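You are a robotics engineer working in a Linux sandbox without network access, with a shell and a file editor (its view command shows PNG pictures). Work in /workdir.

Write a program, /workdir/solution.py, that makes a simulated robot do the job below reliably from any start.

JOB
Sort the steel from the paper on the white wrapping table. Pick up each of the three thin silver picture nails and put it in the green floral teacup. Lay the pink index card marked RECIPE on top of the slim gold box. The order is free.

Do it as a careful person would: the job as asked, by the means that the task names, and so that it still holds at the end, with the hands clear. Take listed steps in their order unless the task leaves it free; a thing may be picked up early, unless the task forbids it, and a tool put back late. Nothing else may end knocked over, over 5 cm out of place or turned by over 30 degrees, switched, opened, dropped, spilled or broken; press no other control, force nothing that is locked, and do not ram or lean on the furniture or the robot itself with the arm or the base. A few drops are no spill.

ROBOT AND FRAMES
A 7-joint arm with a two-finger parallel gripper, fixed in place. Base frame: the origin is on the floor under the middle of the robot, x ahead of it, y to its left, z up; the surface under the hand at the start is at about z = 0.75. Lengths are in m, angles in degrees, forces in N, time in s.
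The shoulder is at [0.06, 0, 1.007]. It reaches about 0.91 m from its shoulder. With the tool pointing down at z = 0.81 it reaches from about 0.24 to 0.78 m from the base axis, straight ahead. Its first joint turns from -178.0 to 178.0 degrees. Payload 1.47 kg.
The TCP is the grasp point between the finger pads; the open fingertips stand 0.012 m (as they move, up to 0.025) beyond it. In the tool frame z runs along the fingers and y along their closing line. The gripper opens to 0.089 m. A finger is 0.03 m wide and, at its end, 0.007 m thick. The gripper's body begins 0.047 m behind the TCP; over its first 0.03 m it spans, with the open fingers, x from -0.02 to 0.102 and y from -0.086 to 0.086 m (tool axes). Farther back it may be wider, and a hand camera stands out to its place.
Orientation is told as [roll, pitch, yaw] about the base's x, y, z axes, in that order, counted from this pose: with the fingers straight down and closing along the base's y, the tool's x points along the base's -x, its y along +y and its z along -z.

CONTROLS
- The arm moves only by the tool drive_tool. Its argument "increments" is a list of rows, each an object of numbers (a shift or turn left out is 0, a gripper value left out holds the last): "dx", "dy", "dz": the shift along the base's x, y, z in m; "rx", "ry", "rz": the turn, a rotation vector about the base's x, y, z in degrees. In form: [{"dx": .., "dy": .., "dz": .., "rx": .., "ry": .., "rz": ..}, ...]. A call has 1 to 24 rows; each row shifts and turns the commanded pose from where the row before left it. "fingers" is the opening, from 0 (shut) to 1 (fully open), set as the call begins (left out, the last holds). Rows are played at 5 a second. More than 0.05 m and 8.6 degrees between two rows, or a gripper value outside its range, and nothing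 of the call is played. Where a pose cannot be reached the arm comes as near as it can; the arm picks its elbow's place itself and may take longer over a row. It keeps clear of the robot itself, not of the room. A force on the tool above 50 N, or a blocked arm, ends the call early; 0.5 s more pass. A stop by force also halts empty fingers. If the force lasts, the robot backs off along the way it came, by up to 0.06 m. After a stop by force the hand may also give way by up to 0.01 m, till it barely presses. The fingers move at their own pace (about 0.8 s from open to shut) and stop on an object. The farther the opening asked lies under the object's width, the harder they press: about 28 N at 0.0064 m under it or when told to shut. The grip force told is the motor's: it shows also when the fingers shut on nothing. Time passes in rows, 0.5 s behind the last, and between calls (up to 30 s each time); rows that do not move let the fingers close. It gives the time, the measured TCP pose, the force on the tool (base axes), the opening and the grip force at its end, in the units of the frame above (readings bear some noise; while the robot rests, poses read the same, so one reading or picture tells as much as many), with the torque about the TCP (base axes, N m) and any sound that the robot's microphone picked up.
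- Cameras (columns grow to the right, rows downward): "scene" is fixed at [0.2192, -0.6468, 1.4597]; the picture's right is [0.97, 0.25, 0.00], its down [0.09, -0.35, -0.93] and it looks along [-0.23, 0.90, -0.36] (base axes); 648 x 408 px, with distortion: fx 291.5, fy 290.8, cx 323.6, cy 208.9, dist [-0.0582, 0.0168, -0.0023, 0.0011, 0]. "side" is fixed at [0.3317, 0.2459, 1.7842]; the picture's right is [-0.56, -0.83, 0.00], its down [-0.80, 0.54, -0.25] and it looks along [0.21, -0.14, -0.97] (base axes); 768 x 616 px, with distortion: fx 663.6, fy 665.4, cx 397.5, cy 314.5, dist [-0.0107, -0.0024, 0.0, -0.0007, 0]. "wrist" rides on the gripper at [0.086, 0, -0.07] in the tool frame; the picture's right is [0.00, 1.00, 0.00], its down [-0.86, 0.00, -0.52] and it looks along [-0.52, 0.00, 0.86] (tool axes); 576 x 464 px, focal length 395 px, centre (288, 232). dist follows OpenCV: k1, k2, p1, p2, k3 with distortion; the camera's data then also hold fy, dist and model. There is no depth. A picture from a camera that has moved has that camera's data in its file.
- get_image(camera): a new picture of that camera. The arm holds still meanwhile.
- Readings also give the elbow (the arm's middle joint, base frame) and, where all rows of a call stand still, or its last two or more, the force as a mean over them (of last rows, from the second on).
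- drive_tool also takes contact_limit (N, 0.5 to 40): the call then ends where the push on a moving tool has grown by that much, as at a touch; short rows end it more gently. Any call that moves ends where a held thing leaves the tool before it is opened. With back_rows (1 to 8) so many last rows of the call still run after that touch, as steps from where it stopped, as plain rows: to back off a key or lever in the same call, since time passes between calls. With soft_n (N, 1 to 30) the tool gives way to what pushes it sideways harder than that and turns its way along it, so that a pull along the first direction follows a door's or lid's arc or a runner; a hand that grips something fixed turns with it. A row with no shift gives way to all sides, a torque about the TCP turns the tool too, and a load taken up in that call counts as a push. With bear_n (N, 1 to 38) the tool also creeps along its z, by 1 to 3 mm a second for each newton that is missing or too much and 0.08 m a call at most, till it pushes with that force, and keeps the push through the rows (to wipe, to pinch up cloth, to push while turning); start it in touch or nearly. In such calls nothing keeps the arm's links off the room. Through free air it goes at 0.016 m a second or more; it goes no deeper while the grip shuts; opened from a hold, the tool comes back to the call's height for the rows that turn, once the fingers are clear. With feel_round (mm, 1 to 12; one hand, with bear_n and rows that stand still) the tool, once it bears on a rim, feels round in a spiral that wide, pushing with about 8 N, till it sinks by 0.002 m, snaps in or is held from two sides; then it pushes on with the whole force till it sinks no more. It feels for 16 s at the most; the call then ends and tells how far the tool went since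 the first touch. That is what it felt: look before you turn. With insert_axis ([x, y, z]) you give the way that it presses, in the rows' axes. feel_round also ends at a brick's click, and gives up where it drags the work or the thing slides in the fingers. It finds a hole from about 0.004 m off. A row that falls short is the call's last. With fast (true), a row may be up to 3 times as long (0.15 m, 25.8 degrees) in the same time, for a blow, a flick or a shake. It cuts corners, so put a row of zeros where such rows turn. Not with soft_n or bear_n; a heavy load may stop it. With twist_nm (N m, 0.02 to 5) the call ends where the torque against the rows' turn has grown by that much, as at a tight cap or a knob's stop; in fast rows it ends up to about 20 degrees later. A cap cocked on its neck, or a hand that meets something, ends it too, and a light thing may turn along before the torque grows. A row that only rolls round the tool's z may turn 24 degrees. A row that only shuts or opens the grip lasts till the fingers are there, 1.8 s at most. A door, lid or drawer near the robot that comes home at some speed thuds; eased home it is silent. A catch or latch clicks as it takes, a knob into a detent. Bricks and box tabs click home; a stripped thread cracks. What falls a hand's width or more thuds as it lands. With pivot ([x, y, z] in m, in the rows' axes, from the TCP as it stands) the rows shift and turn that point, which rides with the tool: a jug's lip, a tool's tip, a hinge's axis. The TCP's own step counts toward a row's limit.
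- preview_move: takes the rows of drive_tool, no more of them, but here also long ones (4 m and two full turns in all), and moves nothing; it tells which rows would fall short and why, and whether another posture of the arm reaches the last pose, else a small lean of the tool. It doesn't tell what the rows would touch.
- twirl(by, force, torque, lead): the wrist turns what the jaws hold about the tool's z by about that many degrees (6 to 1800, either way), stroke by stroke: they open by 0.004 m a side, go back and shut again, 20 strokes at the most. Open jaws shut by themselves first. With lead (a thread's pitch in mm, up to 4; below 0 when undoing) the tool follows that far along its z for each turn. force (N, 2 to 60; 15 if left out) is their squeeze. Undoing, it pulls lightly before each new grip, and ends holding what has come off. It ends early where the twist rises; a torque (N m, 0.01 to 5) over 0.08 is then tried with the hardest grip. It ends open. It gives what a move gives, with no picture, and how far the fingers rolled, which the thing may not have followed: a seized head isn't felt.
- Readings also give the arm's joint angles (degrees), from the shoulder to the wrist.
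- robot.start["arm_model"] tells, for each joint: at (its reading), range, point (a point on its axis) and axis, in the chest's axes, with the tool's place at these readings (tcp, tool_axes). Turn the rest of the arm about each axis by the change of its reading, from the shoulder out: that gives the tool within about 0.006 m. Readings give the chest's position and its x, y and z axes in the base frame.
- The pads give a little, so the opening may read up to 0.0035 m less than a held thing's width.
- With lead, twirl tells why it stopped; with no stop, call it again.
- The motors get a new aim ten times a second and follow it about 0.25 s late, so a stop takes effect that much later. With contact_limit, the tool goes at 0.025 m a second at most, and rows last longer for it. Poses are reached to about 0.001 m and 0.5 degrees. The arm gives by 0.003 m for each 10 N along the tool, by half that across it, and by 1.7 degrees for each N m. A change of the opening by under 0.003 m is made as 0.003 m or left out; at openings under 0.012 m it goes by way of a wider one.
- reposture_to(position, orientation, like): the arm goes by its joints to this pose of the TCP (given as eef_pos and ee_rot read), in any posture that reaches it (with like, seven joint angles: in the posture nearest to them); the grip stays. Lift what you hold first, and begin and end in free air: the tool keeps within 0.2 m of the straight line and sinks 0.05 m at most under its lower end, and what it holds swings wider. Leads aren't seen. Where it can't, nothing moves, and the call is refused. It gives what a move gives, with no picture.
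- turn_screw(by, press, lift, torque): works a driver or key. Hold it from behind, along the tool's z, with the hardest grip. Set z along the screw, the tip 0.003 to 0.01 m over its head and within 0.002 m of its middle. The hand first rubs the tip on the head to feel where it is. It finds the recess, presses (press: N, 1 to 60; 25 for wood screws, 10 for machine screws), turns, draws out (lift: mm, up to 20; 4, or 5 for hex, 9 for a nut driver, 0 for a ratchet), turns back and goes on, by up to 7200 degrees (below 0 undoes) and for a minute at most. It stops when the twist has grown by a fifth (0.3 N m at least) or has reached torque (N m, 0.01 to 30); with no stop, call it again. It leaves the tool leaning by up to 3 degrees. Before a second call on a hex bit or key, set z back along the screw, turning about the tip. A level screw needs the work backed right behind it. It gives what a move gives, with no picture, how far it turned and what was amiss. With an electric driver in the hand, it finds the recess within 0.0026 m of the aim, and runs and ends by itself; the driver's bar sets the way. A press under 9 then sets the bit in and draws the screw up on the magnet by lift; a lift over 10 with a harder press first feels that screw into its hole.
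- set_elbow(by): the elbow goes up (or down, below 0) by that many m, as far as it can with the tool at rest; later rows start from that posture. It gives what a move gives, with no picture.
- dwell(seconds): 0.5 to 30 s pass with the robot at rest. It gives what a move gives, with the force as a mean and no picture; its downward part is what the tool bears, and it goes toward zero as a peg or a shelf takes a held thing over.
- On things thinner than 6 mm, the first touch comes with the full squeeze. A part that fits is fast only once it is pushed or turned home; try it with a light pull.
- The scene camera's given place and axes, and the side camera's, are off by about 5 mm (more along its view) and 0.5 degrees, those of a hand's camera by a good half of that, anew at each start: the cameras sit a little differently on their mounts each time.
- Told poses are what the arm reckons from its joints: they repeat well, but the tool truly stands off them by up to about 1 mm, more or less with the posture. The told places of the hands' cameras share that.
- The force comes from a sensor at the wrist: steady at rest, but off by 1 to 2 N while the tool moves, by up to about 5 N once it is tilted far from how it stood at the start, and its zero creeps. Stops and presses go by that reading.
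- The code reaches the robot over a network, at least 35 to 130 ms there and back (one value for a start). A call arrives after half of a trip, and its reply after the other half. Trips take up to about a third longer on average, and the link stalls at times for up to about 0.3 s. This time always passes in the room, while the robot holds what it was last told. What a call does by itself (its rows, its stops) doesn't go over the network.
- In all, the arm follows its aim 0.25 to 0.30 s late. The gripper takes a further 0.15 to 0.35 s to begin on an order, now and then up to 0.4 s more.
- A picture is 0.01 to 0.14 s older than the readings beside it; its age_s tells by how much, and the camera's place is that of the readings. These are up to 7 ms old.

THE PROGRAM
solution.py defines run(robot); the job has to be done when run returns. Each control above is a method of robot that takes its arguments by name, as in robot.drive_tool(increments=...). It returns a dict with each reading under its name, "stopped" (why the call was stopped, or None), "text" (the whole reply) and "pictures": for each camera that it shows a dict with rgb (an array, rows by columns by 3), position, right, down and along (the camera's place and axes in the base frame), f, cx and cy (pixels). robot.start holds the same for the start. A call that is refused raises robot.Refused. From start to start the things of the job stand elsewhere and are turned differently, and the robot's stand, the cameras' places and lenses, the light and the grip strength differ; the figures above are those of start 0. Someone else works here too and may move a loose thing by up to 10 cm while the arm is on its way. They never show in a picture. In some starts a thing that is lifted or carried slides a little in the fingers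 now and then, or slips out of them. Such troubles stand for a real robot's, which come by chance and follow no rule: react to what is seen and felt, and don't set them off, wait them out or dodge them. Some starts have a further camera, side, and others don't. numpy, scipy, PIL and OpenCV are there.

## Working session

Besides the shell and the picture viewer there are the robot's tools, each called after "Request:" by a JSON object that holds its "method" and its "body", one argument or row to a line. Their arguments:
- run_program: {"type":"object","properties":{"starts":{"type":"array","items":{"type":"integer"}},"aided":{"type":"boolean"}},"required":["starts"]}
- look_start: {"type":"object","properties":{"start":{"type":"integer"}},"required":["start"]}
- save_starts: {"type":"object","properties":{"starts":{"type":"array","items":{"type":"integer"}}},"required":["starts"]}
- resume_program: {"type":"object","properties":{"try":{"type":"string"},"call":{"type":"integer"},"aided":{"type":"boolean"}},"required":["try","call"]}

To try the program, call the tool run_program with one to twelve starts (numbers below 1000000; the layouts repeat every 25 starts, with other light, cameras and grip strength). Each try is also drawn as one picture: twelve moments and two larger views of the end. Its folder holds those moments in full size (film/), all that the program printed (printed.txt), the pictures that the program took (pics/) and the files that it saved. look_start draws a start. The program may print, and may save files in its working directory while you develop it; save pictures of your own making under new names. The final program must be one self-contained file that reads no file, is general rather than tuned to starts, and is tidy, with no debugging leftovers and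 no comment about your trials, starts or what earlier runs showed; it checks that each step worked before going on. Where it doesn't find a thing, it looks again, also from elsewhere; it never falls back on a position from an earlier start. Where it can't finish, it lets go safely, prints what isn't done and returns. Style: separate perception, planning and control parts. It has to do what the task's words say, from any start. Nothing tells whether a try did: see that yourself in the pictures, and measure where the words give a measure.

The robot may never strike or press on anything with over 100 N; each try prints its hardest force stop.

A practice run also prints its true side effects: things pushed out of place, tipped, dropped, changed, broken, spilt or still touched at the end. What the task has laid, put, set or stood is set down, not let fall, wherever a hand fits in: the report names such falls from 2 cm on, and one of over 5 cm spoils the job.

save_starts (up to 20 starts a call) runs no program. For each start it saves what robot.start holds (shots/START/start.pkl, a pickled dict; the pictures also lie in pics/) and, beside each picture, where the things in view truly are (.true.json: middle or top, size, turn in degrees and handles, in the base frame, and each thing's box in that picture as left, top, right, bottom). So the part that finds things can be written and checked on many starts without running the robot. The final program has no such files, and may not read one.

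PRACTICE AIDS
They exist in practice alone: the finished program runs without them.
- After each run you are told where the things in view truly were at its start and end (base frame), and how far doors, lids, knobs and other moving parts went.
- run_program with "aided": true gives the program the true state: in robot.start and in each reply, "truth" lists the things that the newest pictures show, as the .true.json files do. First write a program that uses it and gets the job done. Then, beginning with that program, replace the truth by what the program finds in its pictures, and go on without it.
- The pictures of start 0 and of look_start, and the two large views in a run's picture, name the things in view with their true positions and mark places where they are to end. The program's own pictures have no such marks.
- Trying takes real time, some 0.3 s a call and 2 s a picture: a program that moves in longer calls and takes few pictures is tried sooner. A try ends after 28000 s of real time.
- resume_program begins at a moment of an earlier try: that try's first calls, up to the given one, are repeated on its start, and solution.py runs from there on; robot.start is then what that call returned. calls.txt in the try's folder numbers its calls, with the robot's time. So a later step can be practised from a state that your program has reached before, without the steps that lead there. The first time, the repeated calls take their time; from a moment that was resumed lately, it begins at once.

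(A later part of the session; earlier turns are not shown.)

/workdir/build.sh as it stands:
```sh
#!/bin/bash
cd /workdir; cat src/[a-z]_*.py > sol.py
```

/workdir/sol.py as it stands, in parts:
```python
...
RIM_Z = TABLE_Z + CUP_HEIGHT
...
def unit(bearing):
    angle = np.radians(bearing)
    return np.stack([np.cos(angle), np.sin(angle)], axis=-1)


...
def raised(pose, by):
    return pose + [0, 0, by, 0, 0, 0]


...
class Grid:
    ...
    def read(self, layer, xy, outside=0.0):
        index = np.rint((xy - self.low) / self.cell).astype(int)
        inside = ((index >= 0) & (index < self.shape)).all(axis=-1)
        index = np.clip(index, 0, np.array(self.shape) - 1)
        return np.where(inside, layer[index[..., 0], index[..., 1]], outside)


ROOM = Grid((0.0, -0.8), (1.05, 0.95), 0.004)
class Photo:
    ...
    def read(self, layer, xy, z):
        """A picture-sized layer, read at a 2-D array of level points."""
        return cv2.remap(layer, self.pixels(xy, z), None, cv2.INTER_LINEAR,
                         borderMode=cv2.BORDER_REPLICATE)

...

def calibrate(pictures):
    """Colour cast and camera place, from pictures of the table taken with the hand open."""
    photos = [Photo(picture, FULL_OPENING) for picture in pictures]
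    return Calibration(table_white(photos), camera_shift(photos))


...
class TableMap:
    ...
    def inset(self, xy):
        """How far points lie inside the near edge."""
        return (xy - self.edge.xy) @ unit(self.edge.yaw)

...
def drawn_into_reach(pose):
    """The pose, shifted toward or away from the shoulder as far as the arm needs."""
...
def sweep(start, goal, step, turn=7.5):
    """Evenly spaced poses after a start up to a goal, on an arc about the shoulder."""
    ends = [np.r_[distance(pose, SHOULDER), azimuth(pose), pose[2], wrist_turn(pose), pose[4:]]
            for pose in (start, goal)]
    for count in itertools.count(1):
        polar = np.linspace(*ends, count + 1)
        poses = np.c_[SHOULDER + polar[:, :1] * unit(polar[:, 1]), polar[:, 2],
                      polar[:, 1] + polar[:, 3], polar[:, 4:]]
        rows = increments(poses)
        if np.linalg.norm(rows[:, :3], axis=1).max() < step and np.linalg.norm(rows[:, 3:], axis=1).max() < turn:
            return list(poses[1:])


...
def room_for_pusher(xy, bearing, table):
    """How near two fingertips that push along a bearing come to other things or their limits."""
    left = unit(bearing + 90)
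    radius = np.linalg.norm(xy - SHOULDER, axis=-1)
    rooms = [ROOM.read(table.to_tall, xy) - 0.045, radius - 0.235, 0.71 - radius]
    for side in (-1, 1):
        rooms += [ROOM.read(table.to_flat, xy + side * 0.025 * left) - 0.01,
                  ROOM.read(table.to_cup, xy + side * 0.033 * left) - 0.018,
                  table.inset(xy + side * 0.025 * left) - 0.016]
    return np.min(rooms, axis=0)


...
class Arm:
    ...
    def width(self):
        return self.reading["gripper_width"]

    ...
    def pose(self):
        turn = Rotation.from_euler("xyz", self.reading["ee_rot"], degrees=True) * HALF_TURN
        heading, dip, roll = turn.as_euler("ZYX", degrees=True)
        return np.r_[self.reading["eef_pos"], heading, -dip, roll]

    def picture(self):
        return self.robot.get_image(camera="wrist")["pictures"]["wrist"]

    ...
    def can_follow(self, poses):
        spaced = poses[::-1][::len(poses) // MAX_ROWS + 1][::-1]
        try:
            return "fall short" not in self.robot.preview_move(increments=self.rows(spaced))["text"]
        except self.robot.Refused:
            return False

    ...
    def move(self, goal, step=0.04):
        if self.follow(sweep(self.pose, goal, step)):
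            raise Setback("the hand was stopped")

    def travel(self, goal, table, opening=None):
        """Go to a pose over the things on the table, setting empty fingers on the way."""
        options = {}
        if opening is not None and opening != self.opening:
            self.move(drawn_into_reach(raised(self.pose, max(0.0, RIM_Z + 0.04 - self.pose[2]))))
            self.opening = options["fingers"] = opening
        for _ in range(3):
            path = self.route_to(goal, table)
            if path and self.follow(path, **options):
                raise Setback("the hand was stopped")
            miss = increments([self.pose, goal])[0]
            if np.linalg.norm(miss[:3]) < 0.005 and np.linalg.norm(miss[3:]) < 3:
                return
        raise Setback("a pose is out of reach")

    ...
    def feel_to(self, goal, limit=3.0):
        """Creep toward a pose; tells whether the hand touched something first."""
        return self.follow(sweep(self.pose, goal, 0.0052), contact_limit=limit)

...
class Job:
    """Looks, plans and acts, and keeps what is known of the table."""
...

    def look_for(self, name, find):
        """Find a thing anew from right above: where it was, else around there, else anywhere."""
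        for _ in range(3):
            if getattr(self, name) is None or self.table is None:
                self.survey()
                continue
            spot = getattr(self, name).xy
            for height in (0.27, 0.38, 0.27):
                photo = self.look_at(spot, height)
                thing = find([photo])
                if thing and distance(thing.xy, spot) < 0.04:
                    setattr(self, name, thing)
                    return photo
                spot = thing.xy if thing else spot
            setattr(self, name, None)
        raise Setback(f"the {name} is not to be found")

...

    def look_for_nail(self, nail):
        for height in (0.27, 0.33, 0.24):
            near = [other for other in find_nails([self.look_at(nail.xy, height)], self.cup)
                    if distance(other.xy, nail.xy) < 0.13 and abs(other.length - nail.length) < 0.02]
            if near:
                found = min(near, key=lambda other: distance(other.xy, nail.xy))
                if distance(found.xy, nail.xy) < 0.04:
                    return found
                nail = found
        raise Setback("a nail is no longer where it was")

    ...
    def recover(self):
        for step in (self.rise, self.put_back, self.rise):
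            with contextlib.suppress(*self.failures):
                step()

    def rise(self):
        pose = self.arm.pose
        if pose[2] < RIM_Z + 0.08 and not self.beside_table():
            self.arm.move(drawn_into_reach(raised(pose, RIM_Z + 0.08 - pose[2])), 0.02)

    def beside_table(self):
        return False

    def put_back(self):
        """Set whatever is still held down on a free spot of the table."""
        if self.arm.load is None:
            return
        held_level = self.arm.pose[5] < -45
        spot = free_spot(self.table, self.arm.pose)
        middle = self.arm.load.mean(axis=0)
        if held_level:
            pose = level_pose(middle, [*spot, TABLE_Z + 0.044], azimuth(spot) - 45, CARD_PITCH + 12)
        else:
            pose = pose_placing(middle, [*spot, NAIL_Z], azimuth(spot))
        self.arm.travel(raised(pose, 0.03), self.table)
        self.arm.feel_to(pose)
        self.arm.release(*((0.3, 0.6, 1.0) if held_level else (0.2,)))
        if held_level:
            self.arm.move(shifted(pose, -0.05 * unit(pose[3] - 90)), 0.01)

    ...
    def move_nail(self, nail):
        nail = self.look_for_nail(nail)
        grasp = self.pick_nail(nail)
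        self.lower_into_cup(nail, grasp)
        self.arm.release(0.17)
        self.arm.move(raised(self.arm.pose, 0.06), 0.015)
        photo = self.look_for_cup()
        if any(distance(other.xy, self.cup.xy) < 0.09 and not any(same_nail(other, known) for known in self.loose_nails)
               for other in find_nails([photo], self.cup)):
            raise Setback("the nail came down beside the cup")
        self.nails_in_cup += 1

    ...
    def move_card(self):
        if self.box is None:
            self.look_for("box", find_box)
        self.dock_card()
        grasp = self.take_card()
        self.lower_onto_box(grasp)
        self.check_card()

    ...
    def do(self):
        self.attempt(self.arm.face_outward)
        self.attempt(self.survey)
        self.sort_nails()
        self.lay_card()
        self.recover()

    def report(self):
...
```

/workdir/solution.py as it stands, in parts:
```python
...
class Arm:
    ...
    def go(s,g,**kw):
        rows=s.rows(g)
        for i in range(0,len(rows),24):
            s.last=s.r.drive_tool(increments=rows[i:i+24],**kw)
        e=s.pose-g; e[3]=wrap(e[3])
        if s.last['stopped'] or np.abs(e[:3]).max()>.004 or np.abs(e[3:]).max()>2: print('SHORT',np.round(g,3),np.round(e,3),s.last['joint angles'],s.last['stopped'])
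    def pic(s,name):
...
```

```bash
    ims.append(cv2.resize(im[::-1,::-1],None,fx=1.3,fy=1.3))
sheet(ims,4,'view/a.png',[d[-2:] for d in DATA])
E
python t_plan.py
```

```text
25 ['105 k-7.0 l0.186 0.3s', '-150 k-4.5 l0.126 0.0s'] [0.267 0.423]
    nail 44 skew 0 lean 0.0 op 0.28 turn 36 crowd 0.00 | rel turn 0 lean 0 span 0.23 0.0s
    nail 77 skew 0 lean 0.0 op 0.28 turn -81 crowd 0.00 | rel turn -119 lean 45 span 0.35 0.0s
    nail 50 skew 0 lean 0.0 op 0.28 turn 33 crowd 0.00 | rel turn 0 lean 0 span 0.23 0.0s
    card [  0.204   0.425   0.751  87.705   0.    -90.   ] [0.    0.    0.063] [  0.763   0.086   0.827  36.844   0.    -62.   ] 0.0
26 ['341 k-7.0 l0.030 0.3s', '239 k-7.0 l0.144 0.0s'] [0.263 0.412]
    nail 73 skew 0 lean 10.0 op 0.28 turn -50 crowd 0.00 | rel turn 0 lean -35 span 0.36 0.0s
    nail 50 skew 0 lean 0.0 op 0.28 turn 20 crowd 0.00 | rel turn 0 lean 0 span 0.21 0.0s
    nail 44 skew 0 lean 0.0 op 0.28 turn 64 crowd 0.00 | rel turn 0 lean 0 span 0.21 0.0s
    card [  0.202   0.411   0.751  91.599   0.    -90.   ] [0.    0.    0.061] [  0.762   0.085   0.826  36.439   0.    -62.   ] 0.0
32 ['176 k-7.0 l0.150 0.2s', '116 k4.5 l0.240 0.0s'] [0.262 0.421]
    nail 42 skew 0 lean 0.0 op 0.28 turn -51 crowd 0.07 | rel turn 0 lean 0 span 0.49 0.0s
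    nail 76 skew 0 lean 0.0 op 0.28 turn -53 crowd 0.00 | rel turn 0 lean 45 span 0.34 0.0s
    nail 50 skew 0 lean 0.0 op 0.28 turn 37 crowd 0.00 | rel turn 0 lean 0 span 0.49 0.0s
    card [  0.2     0.423   0.751  87.903   0.    -90.   ] [0.    0.    0.061] [  0.762   0.038   0.827  36.915   0.    -62.   ] 0.0
34 ['93 k7.0 l0.216 0.3s', '180 k0.0 l0.072 0.0s'] [0.268 0.555]
    nail 42 skew 0 lean 0.0 op 0.28 turn 48 crowd 0.00 | rel turn 0 lean 0 span 0.31 0.0s
    nail 78 skew 15 lean 30.0 op 0.28 turn -61 crowd 0.00 | rel turn 0 lean -15 span 0.37 0.0s
    nail 51 skew 0 lean 0.0 op 0.28 turn 28 crowd 0.00 | rel turn 0 lean 0 span 0.31 0.0s
    card [  0.203   0.556   0.751  89.505   0.    -90.   ] [0.    0.    0.065] [  0.761   0.087   0.828  36.831   0.    -62.   ] 0.0
39 ['97 k-4.5 l0.030 0.4s', '180 k0.0 l0.102 0.0s'] [0.213 0.411]
    nail 52 skew 0 lean 0.0 op 0.28 turn 89 crowd 0.00 | rel turn 0 lean 0 span 0.17 0.0s
    nail 77 skew 0 lean 10.0 op 0.28 turn 3 crowd 0.00 | rel turn 0 lean -35 span 0.32 0.0s
    nail 44 skew 0 lean 0.0 op 0.28 turn -32 crowd 0.00 | rel turn 0 lean 0 span 0.17 0.0s
    card [  0.148   0.411   0.751  89.615   0.    -90.   ] [0.    0.    0.064] [  0.711   0.04    0.828  37.305   0.    -62.   ] 0.0
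43 ['18 k7.0 l0.216 1.4s', '104 k0.0 l0.240 0.9s', '104 k0.0 l0.288 0.3s', '194 k-7.0 l0.036 0.0s'] [0.215 0.449]
    nail 51 skew 0 lean 10.0 op 0.28 turn 78 crowd 0.00 | rel turn 0 lean 10 span 0.40 0.0s
    nail 78 skew 0 lean 0.0 op 0.28 turn -61 crowd 0.00 | rel turn 0 lean 45 span 0.30 0.0s
    nail 44 skew 0 lean 0.0 op 0.28 turn -69 crowd 0.00 | rel turn 0 lean 0 span 0.44 0.0s
    card [  0.15    0.449   0.751  90.003   0.    -90.   ] [0.    0.    0.064] [  0.71   -0.264   0.828  37.511   0.    -62.   ] 0.0
44 ['88 k-2.0 l0.132 0.6s', '163 k2.0 l0.120 0.0s'] [0.267 0.415]
    nail 44 skew 0 lean 0.0 op 0.28 turn -61 crowd 0.00 | rel turn 0 lean 0 span 0.30 0.0s
    nail 50 skew 0 lean 0.0 op 0.28 turn 75 crowd 0.08 | rel turn 0 lean 0 span 0.30 0.0s
    nail 78 skew 0 lean 0.0 op 0.28 turn -48 crowd 0.00 | rel turn -90 lean 45 span 0.34 0.0s
    card [  0.202   0.419   0.751  86.357   0.    -90.   ] [0.    0.    0.065] [  0.761   0.139   0.828  36.907   0.    -62.   ] 0.0
45 ['NONE'] [0.24  0.452]
    nail 79 skew 0 lean 0.0 op 0.28 turn -23 crowd 0.00 | rel turn 0 lean 45 span 0.35 0.0s
    nail 51 skew 0 lean 0.0 op 0.28 turn -27 crowd 0.74 | rel turn 0 lean 0 span 0.50 0.0s
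    nail 46 skew 0 lean 0.0 op 0.28 turn 17 crowd 0.00 | rel turn 0 lean 0 span 0.50 0.0s
    card [  0.154   0.62    0.751  27.133   0.    -90.   ] [0.    0.    0.189] [  0.644   0.328   0.886  36.86    0.    -62.   ] 0.0
46 ['198 k-7.0 l0.048 0.0s'] [0.214 0.455]
    nail 51 skew 0 lean 0.0 op 0.28 turn 0 crowd 0.00 | rel turn 0 lean 0 span 0.22 0.0s
    nail 75 skew 0 lean 0.0 op 0.28 turn 32 crowd 0.00 | rel turn -119 lean 45 span 0.35 0.0s
    nail 44 skew 0 lean 0.0 op 0.28 turn 33 crowd 0.00 | rel turn 0 lean 0 span 0.22 0.0s
    card [  0.148   0.456   0.751  88.543   0.    -90.   ] [0.    0.    0.066] [  0.71    0.139   0.829  35.414   0.    -62.   ] 0.0
48 ['191 k-4.5 l0.042 0.3s', '180 k0.0 l0.138 0.0s'] [0.213 0.423]
    nail 75 skew 0 lean 0.0 op 0.28 turn -84 crowd 0.00 | rel turn -60 lean 45 span 0.32 0.0s
    nail 50 skew 0 lean 0.0 op 0.28 turn 135 crowd 0.00 | rel turn 0 lean 0 span 0.38 0.0s
    nail 46 skew 0 lean 0.0 op 0.28 turn 40 crowd 0.00 | rel turn 0 lean 0 span 0.38 0.0s
    card [  0.15    0.423   0.751  89.966   0.    -90.   ] [0.    0.    0.063] [  0.712   0.087   0.827  35.552   0.    -62.   ] 0.0
```

View /workdir/view/a.png

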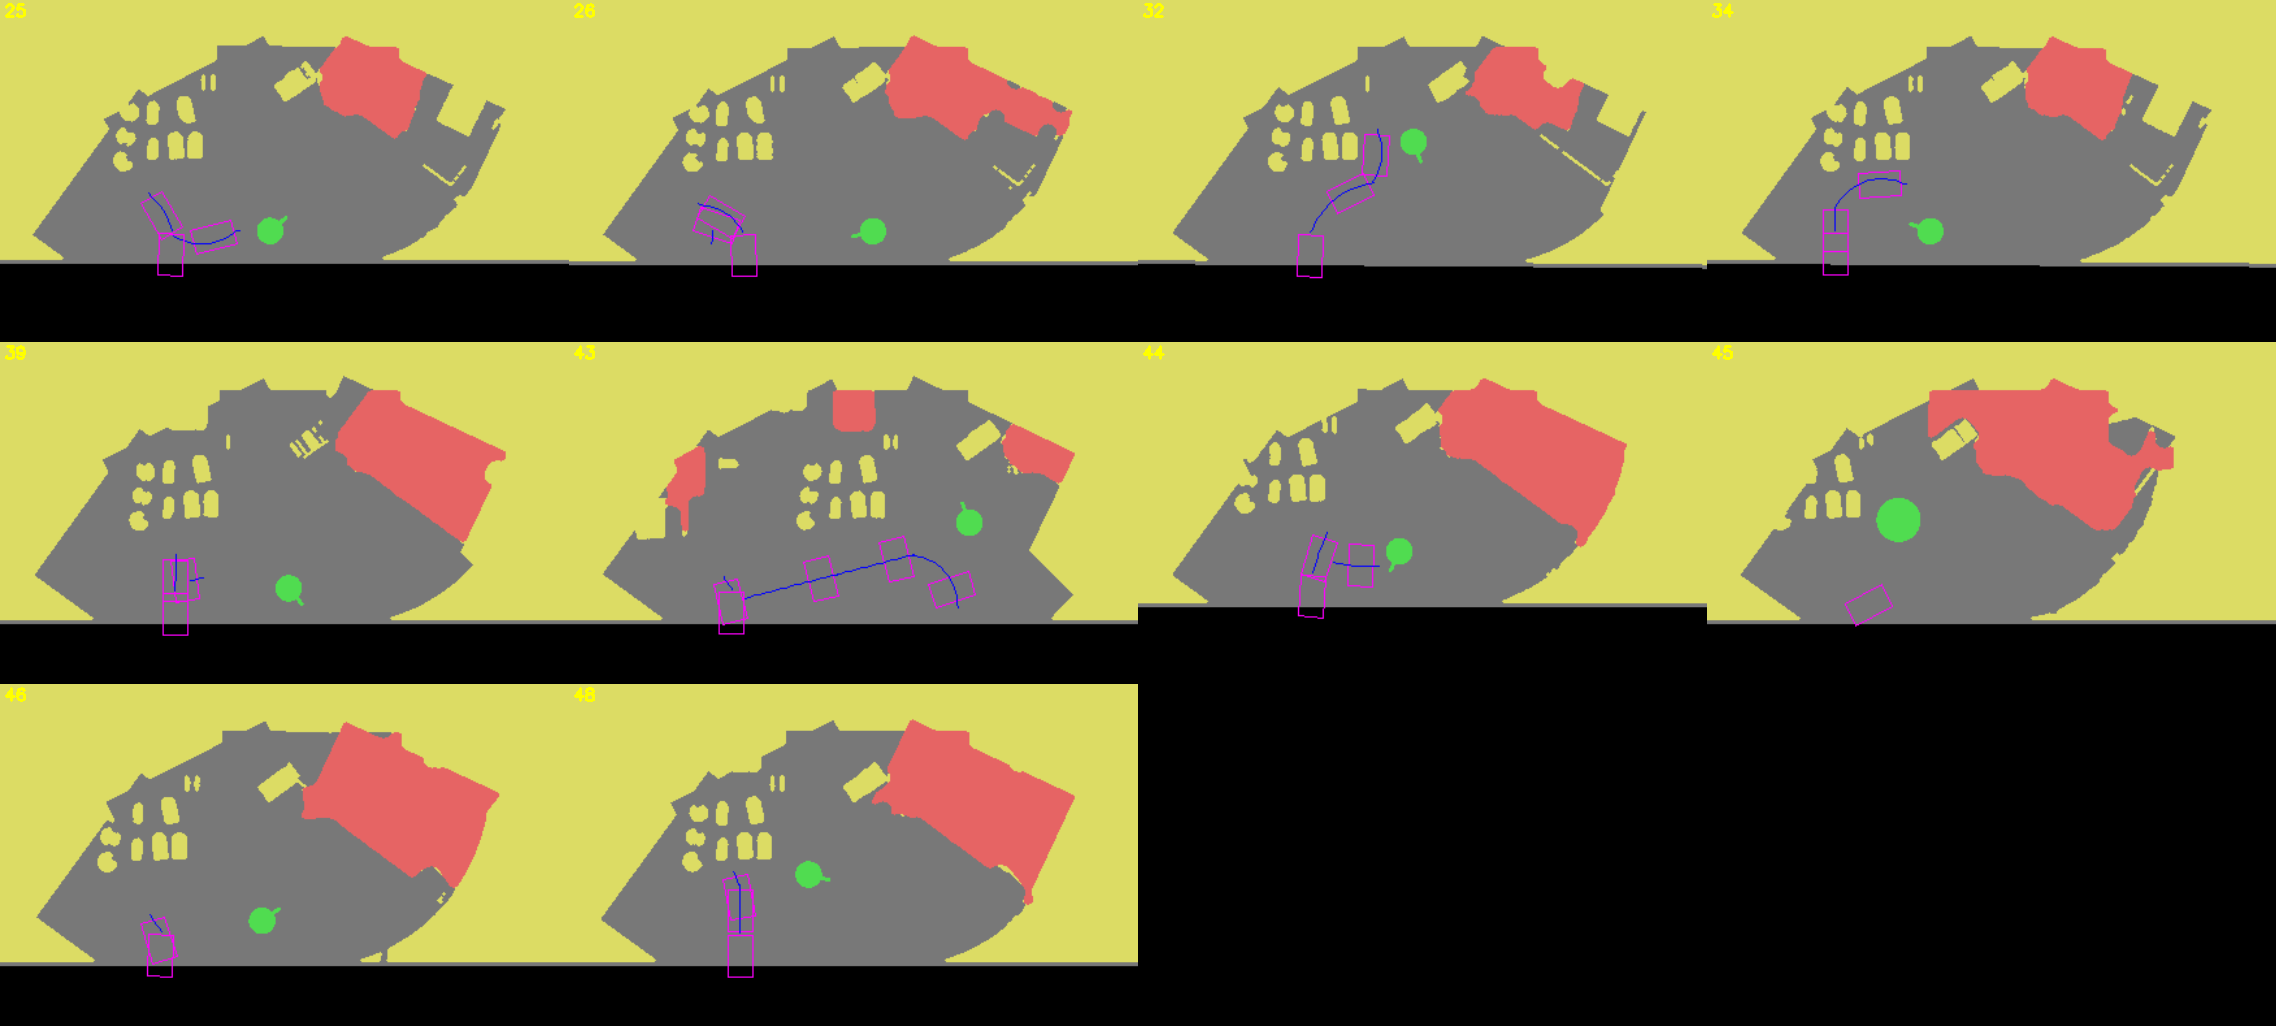

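```bash
cd /workdir && python - <<'E'
s=open('src/f_plan.py').read()
s=s.replace('''    rooms = [ROOM.read(table.to_tall, xy) - 0.045, radius - 0.235, 0.71 - radius]
''','''    inner_finger = table.inset(xy) + 0.025 * np.abs(left @ unit(table.edge.yaw))
    rooms = [ROOM.read(table.to_tall, xy) - 0.045, radius - 0.235, 0.71 - radius, inner_finger - 0.011]
''').replace('''0.033 * left) - 0.018,
                  table.inset(xy + side * 0.025 * left) - 0.016]''','''0.033 * left) - 0.018]''')
open('src/f_plan.py','w').write(s)
s=open('src/h_job.py').read()
s=s.replace(''' and not self.beside_table():''',':').replace('''    def beside_table(self):
        return False

''','')
open('src/h_job.py','w').write(s)
s=open('src/g_control.py').read()
s=s.replace('''            self.move(drawn_into_reach(raised(self.pose, max(0.0, RIM_Z + 0.04 - self.pose[2]))))
''','''            self.rise()
''').replace('''    def travel(self''','''    def rise(self):
        """Lift the hand straight up till the fingers are clear of the cup's height."""
        lack = RIM_Z + 0.05 - self.pose[2]
        if lack > 0.005:
            self.move(drawn_into_reach(raised(self.pose, lack)), 0.02)

    def travel(self''')
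open('src/g_control.py','w').write(s)
s=open('src/h_job.py').read()
a=s.index("    def rise(self):"); b=s.index("    def put_back")
s=(s[:a]+s[b:]).replace("(self.rise, self.put_back, self.rise)","(self.arm.rise, self.put_back, self.arm.rise)")
open('src/h_job.py','w').write(s)
E
cat > devtail.py <<'E'


# ---- dev logging ----
import pickle as _pk, time as _time
_LOG = open("log.txt", "w"); _SHOTS = []
def _log(*a): print(*a, file=_LOG, flush=True)
def _r(x, n=3): return np.round(np.array(x, float), n).tolist()
def _item(i): return None if i is None else (_r(i.xy), None if i.yaw is None else round(float(i.yaw), 1), round(float(i.length), 3), round(float(i.score), 3))
class _Spy:
    def __init__(s, r): s.r = r; s.start = r.start; s.Refused = r.Refused; s.n = 0; s.last = r.start
    def __getattr__(s, name):
        def call(**k):
            s.n += 1
            try: r = getattr(s.r, name)(**k)
            except s.r.Refused as e: _log(s.n, name, "REFUSED", e); raise
            if name == "get_image":
                p = dict(r["pictures"]["wrist"]); p.pop("rgb"); _SHOTS.append(dict(n=s.n, width=s.last["gripper_width"], pos=s.last["eef_pos"], rot=s.last["ee_rot"], truth=r.get("truth"), pic=p))
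                _pk.dump(_SHOTS, open("shots.pkl", "wb")); _log(s.n, "   pic")
                if "truth" in r and s.last["eef_pos"][2] < 1.0 - .02:
                    _log("       T", [(t["name"][-4:], t["centre"], t.get("yaw"), t.get("tilt")) for t in r["truth"] if "centre" in t and t["name"][-3:] != "pen"])
            elif name == "preview_move":
                if "fall short" in r["text"]: _log(s.n, "   preview", r["text"][:160])
            else:
                s.last = r; o = {a: b for a, b in k.items() if a in ("fingers", "contact_limit")}
                _log(s.n, "   t%.0f" % r["time"], len(k.get("increments", [])), o or "", r["eef_pos"], _r(r["ee_rot"], 0), "F", r["force"], "w", r["gripper_width"], "q", np.round(r["joint angles"]).astype(int).tolist(), (r["stopped"] or "")[:110], r.get("sound") or r.get("sounds") or "")
            return r
        return call
def _wrap(cls, name, after=None):
    f = getattr(cls, name)
    def g(self, *a, **k):
        _log(">", name, [_item(x) if isinstance(x, Item) else (_r(x) if isinstance(x, Stroke) else x) for x in a if isinstance(x, (Item, str, Stroke))])
        try: r = f(self, *a, **k)
        except Exception as e: _log("<", name, "RAISED", repr(e)); raise
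        if after: _log("<", name, after(self, r))
        return r
    setattr(cls, name, g)
_wrap(Job, "survey", lambda j, r: dict(cup=_item(j.cup), box=_item(j.box), card=_item(j.card), edge=_item(j.edge), nails=[_item(n) for n in j.loose_nails], cal=_r(j.calibration.shift, 4)))
_wrap(Job, "look_for", lambda j, r: (_item(j.cup), _item(j.card)))
_wrap(Job, "look_for_nail", lambda j, r: _item(r))
_wrap(Job, "pick_nail", lambda j, r: (_r(r.pose), r.opening, _r(r.middle)))
_wrap(Job, "take_card", lambda j, r: (_r(r.pose), _r(r.middle)))
_wrap(Job, "lower_onto_box", lambda j, r: _item(j.box))
for _n in ("lower_into_cup", "push", "check_card", "recover", "dock_card"): _wrap(Job, _n)
def run(robot):
    job = Job(_Spy(robot)); job.do(); job.report(); _pk.dump(tuple(job.calibration), open("cal.pkl", "wb"))
E
cat > dev.sh <<'E'
#!/bin/bash
cd /workdir; ./build.sh; cat sol.py devtail.py > solution.py
E
chmod +x dev.sh; ./dev.sh; python t_plan.py | grep -v nail | grep -v card
```

```text
25 ['15 k0.0 l0.072 0.2s', '105 k7.0 l0.174 0.0s'] [0.266 0.417]
26 ['341 k-7.0 l0.030 0.3s', '239 k-7.0 l0.144 0.0s'] [0.263 0.412]
32 ['176 k-7.0 l0.150 0.2s', '116 k4.5 l0.240 0.0s'] [0.262 0.421]
34 ['93 k7.0 l0.216 0.2s', '180 k0.0 l0.072 0.0s'] [0.268 0.555]
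39 ['97 k-4.5 l0.030 0.3s', '180 k0.0 l0.102 0.0s'] [0.213 0.411]
43 ['18 k7.0 l0.216 1.0s', '104 k0.0 l0.240 0.6s', '104 k0.0 l0.288 0.3s', '194 k-7.0 l0.036 0.0s'] [0.215 0.449]
44 ['88 k-2.0 l0.132 0.4s', '163 k2.0 l0.120 0.0s'] [0.267 0.415]
45 ['-63 k7.0 l0.090 0.2s', '153 k4.5 l0.096 0.0s'] [0.21  0.413]
46 ['198 k-7.0 l0.048 0.0s'] [0.214 0.455]
48 ['191 k-4.5 l0.042 0.3s', '180 k0.0 l0.138 0.0s'] [0.213 0.423]
```

Request:
{"method": "run_program", "body": {
  "starts": [100,109],
  "aided": true
}}

```text
start 100: the program ran to its end; ended at 349 s after 230 calls; force stops 0; side effects: none; picture: runs/012_start100/film.png
truly, at the start (base frame, m): picture nail middle [0.532, 0.297, 0.752], turned -114.0 degrees; floral teacup middle [0.345, 0.11, 0.778], turned -52.0 degrees; picture nail middle [0.687, 0.055, 0.752], turned 42.0 degrees; picture nail middle [0.446, 0.286, 0.752], turned -47.0 degrees; index card middle [0.319, 0.294, 0.751], turned -75.0 degrees; slim gold box middle [0.795, 0.043, 0.758], turned -54.0 degrees; wooden gift tag middle [0.6, 0.35, 0.752], turned -90.0 degrees; wooden gift tag middle [0.6, 0.41, 0.752], turned -84.0 degrees; leather key fob middle [0.59, 0.48, 0.752], turned -95.0 degrees; badge blank middle [0.55, 0.57, 0.753], turned -180.0 degrees; wooden gift tag middle [0.71, 0.38, 0.752], turned -78.0 degrees; badge blank middle [0.625, 0.56, 0.753], turned -150.0 degrees; leather key fob middle [0.7, 0.48, 0.752], turned -95.0 degrees
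truly, at the end (base frame, m): picture nail middle [0.337, 0.119, 0.765], turned -161.0 degrees; floral teacup middle [0.345, 0.11, 0.778], turned -52.0 degrees; picture nail middle [0.337, 0.12, 0.759], turned 18.0 degrees; picture nail middle [0.338, 0.111, 0.781], turned -89.0 degrees; index card middle [0.759, 0.203, 0.751], turned -67.0 degrees; slim gold box middle [0.795, 0.043, 0.758], turned -54.0 degrees; badge blank middle [0.55, 0.57, 0.753], turned -180.0 degrees; leather key fob middle [0.59, 0.48, 0.752], turned -95.0 degrees; wooden gift tag middle [0.6, 0.41, 0.752], turned -84.0 degrees; wooden gift tag middle [0.6, 0.35, 0.752], turned -90.0 degrees; badge blank middle [0.625, 0.56, 0.753], turned -150.0 degrees; correspondence card middle [0.57, 0.71, 0.75], its own corners [[0.531, 0.759, 0.75], [0.534, 0.659, 0.75], [0.609, 0.661, 0.75], [0.606, 0.761, 0.75]], 100% lying open; leather key fob middle [0.7, 0.48, 0.752], turned -95.0 degrees; badge blank middle [0.7, 0.55, 0.753], turned -120.0 degrees; wooden gift tag middle [0.71, 0.38, 0.752], turned -78.0 degrees
truly, parts that move: eyelet press ram slides from 0 (shut) to 42 (open) mm: -0 at the start, -0 to -0 on the way, -0 at the end; eyelet press lever turns from 0 (shut) to 62 (open) degrees: -0 at the start, -0 to -0 on the way, -0 at the end
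Setback: it slipped out of the fingers
Setback: there is no way to push the card to the edge
Setback: there is no way to push the card to the edge
Setback: there is no way to push the card to the edge
Setback: there is no way to push the card to the edge
Not done: the card does not lie on the gold box.

start 109: the program ran to its end; ended at 225 s after 179 calls; force stops 0; side effects: none; picture: runs/012_start109/film.png
truly, at the start (base frame, m): picture nail middle [0.465, 0.214, 0.752], turned -124.0 degrees; floral teacup middle [0.343, 0.274, 0.778], turned 72.0 degrees; picture nail middle [0.363, 0.059, 0.752], turned -121.0 degrees; picture nail middle [0.804, 0.174, 0.752], turned 119.0 degrees; index card middle [0.481, 0.42, 0.751], turned 93.0 degrees; slim gold box middle [0.795, 0.043, 0.758], turned -54.0 degrees; ballpoint pen middle [0.75, -0.085, 0.833], turned -52.0 degrees; wooden gift tag middle [0.6, 0.35, 0.752], turned -90.0 degrees; invoice middle [0.76, -0.125, 0.75], its own corners [[0.815, -0.017, 0.75], [0.677, -0.036, 0.75], [0.705, -0.234, 0.75], [0.843, -0.215, 0.75]], 100% lying open; pack of paper napkins middle [0.762, -0.251, 0.889], turned -115.0 degrees
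truly, at the end (base frame, m): picture nail middle [0.339, 0.261, 0.765], turned -141.0 degrees; floral teacup middle [0.343, 0.274, 0.778], turned 72.0 degrees; picture nail middle [0.338, 0.262, 0.759], turned -143.0 degrees; picture nail middle [0.328, 0.26, 0.782], turned -135.0 degrees; index card middle [0.481, 0.42, 0.751], turned 93.0 degrees; slim gold box middle [0.795, 0.043, 0.758], turned -54.0 degrees; wooden gift tag middle [0.6, 0.35, 0.752], turned -90.0 degrees; wooden gift tag middle [0.6, 0.41, 0.752], turned -84.0 degrees; leather key fob middle [0.59, 0.48, 0.752], turned -95.0 degrees; badge blank middle [0.55, 0.57, 0.753], turned 180.0 degrees; badge blank middle [0.625, 0.56, 0.753], turned -150.0 degrees; wooden gift tag middle [0.71, 0.38, 0.752], turned -78.0 degrees; leather key fob middle [0.7, 0.48, 0.752], turned -95.0 degrees; badge blank middle [0.7, 0.55, 0.753], turned -120.0 degrees; sleeve of brass eyelets middle [0.79, 0.325, 0.756], turned 180.0 degrees; correspondence card middle [0.57, 0.71, 0.75], its own corners [[0.531, 0.758, 0.75], [0.535, 0.659, 0.75], [0.609, 0.661, 0.75], [0.606, 0.761, 0.75]], 100% lying open
truly, parts that move: eyelet press ram slides from 0 (shut) to 42 (open) mm: -0 at the start, -0 to -0 on the way, -0 at the end; eyelet press lever turns from 0 (shut) to 62 (open) degrees: -0 at the start, -0 to -0 on the way, -0 at the end
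Setback: the fingers did not land on the bare table
Setback: the fingers did not land on the bare table
Setback: a nail is no longer where it was
Setback: a nail is no longer where it was
Setback: a nail is no longer where it was
Setback: the fingers did not land on the bare table
Setback: no pose for it is in reach
Setback: no pose for it is in reach
Setback: no pose for it is in reach
Setback: no pose for it is in reach
Setback: no pose for it is in reach
Not done: the card does not lie on the gold box.
```

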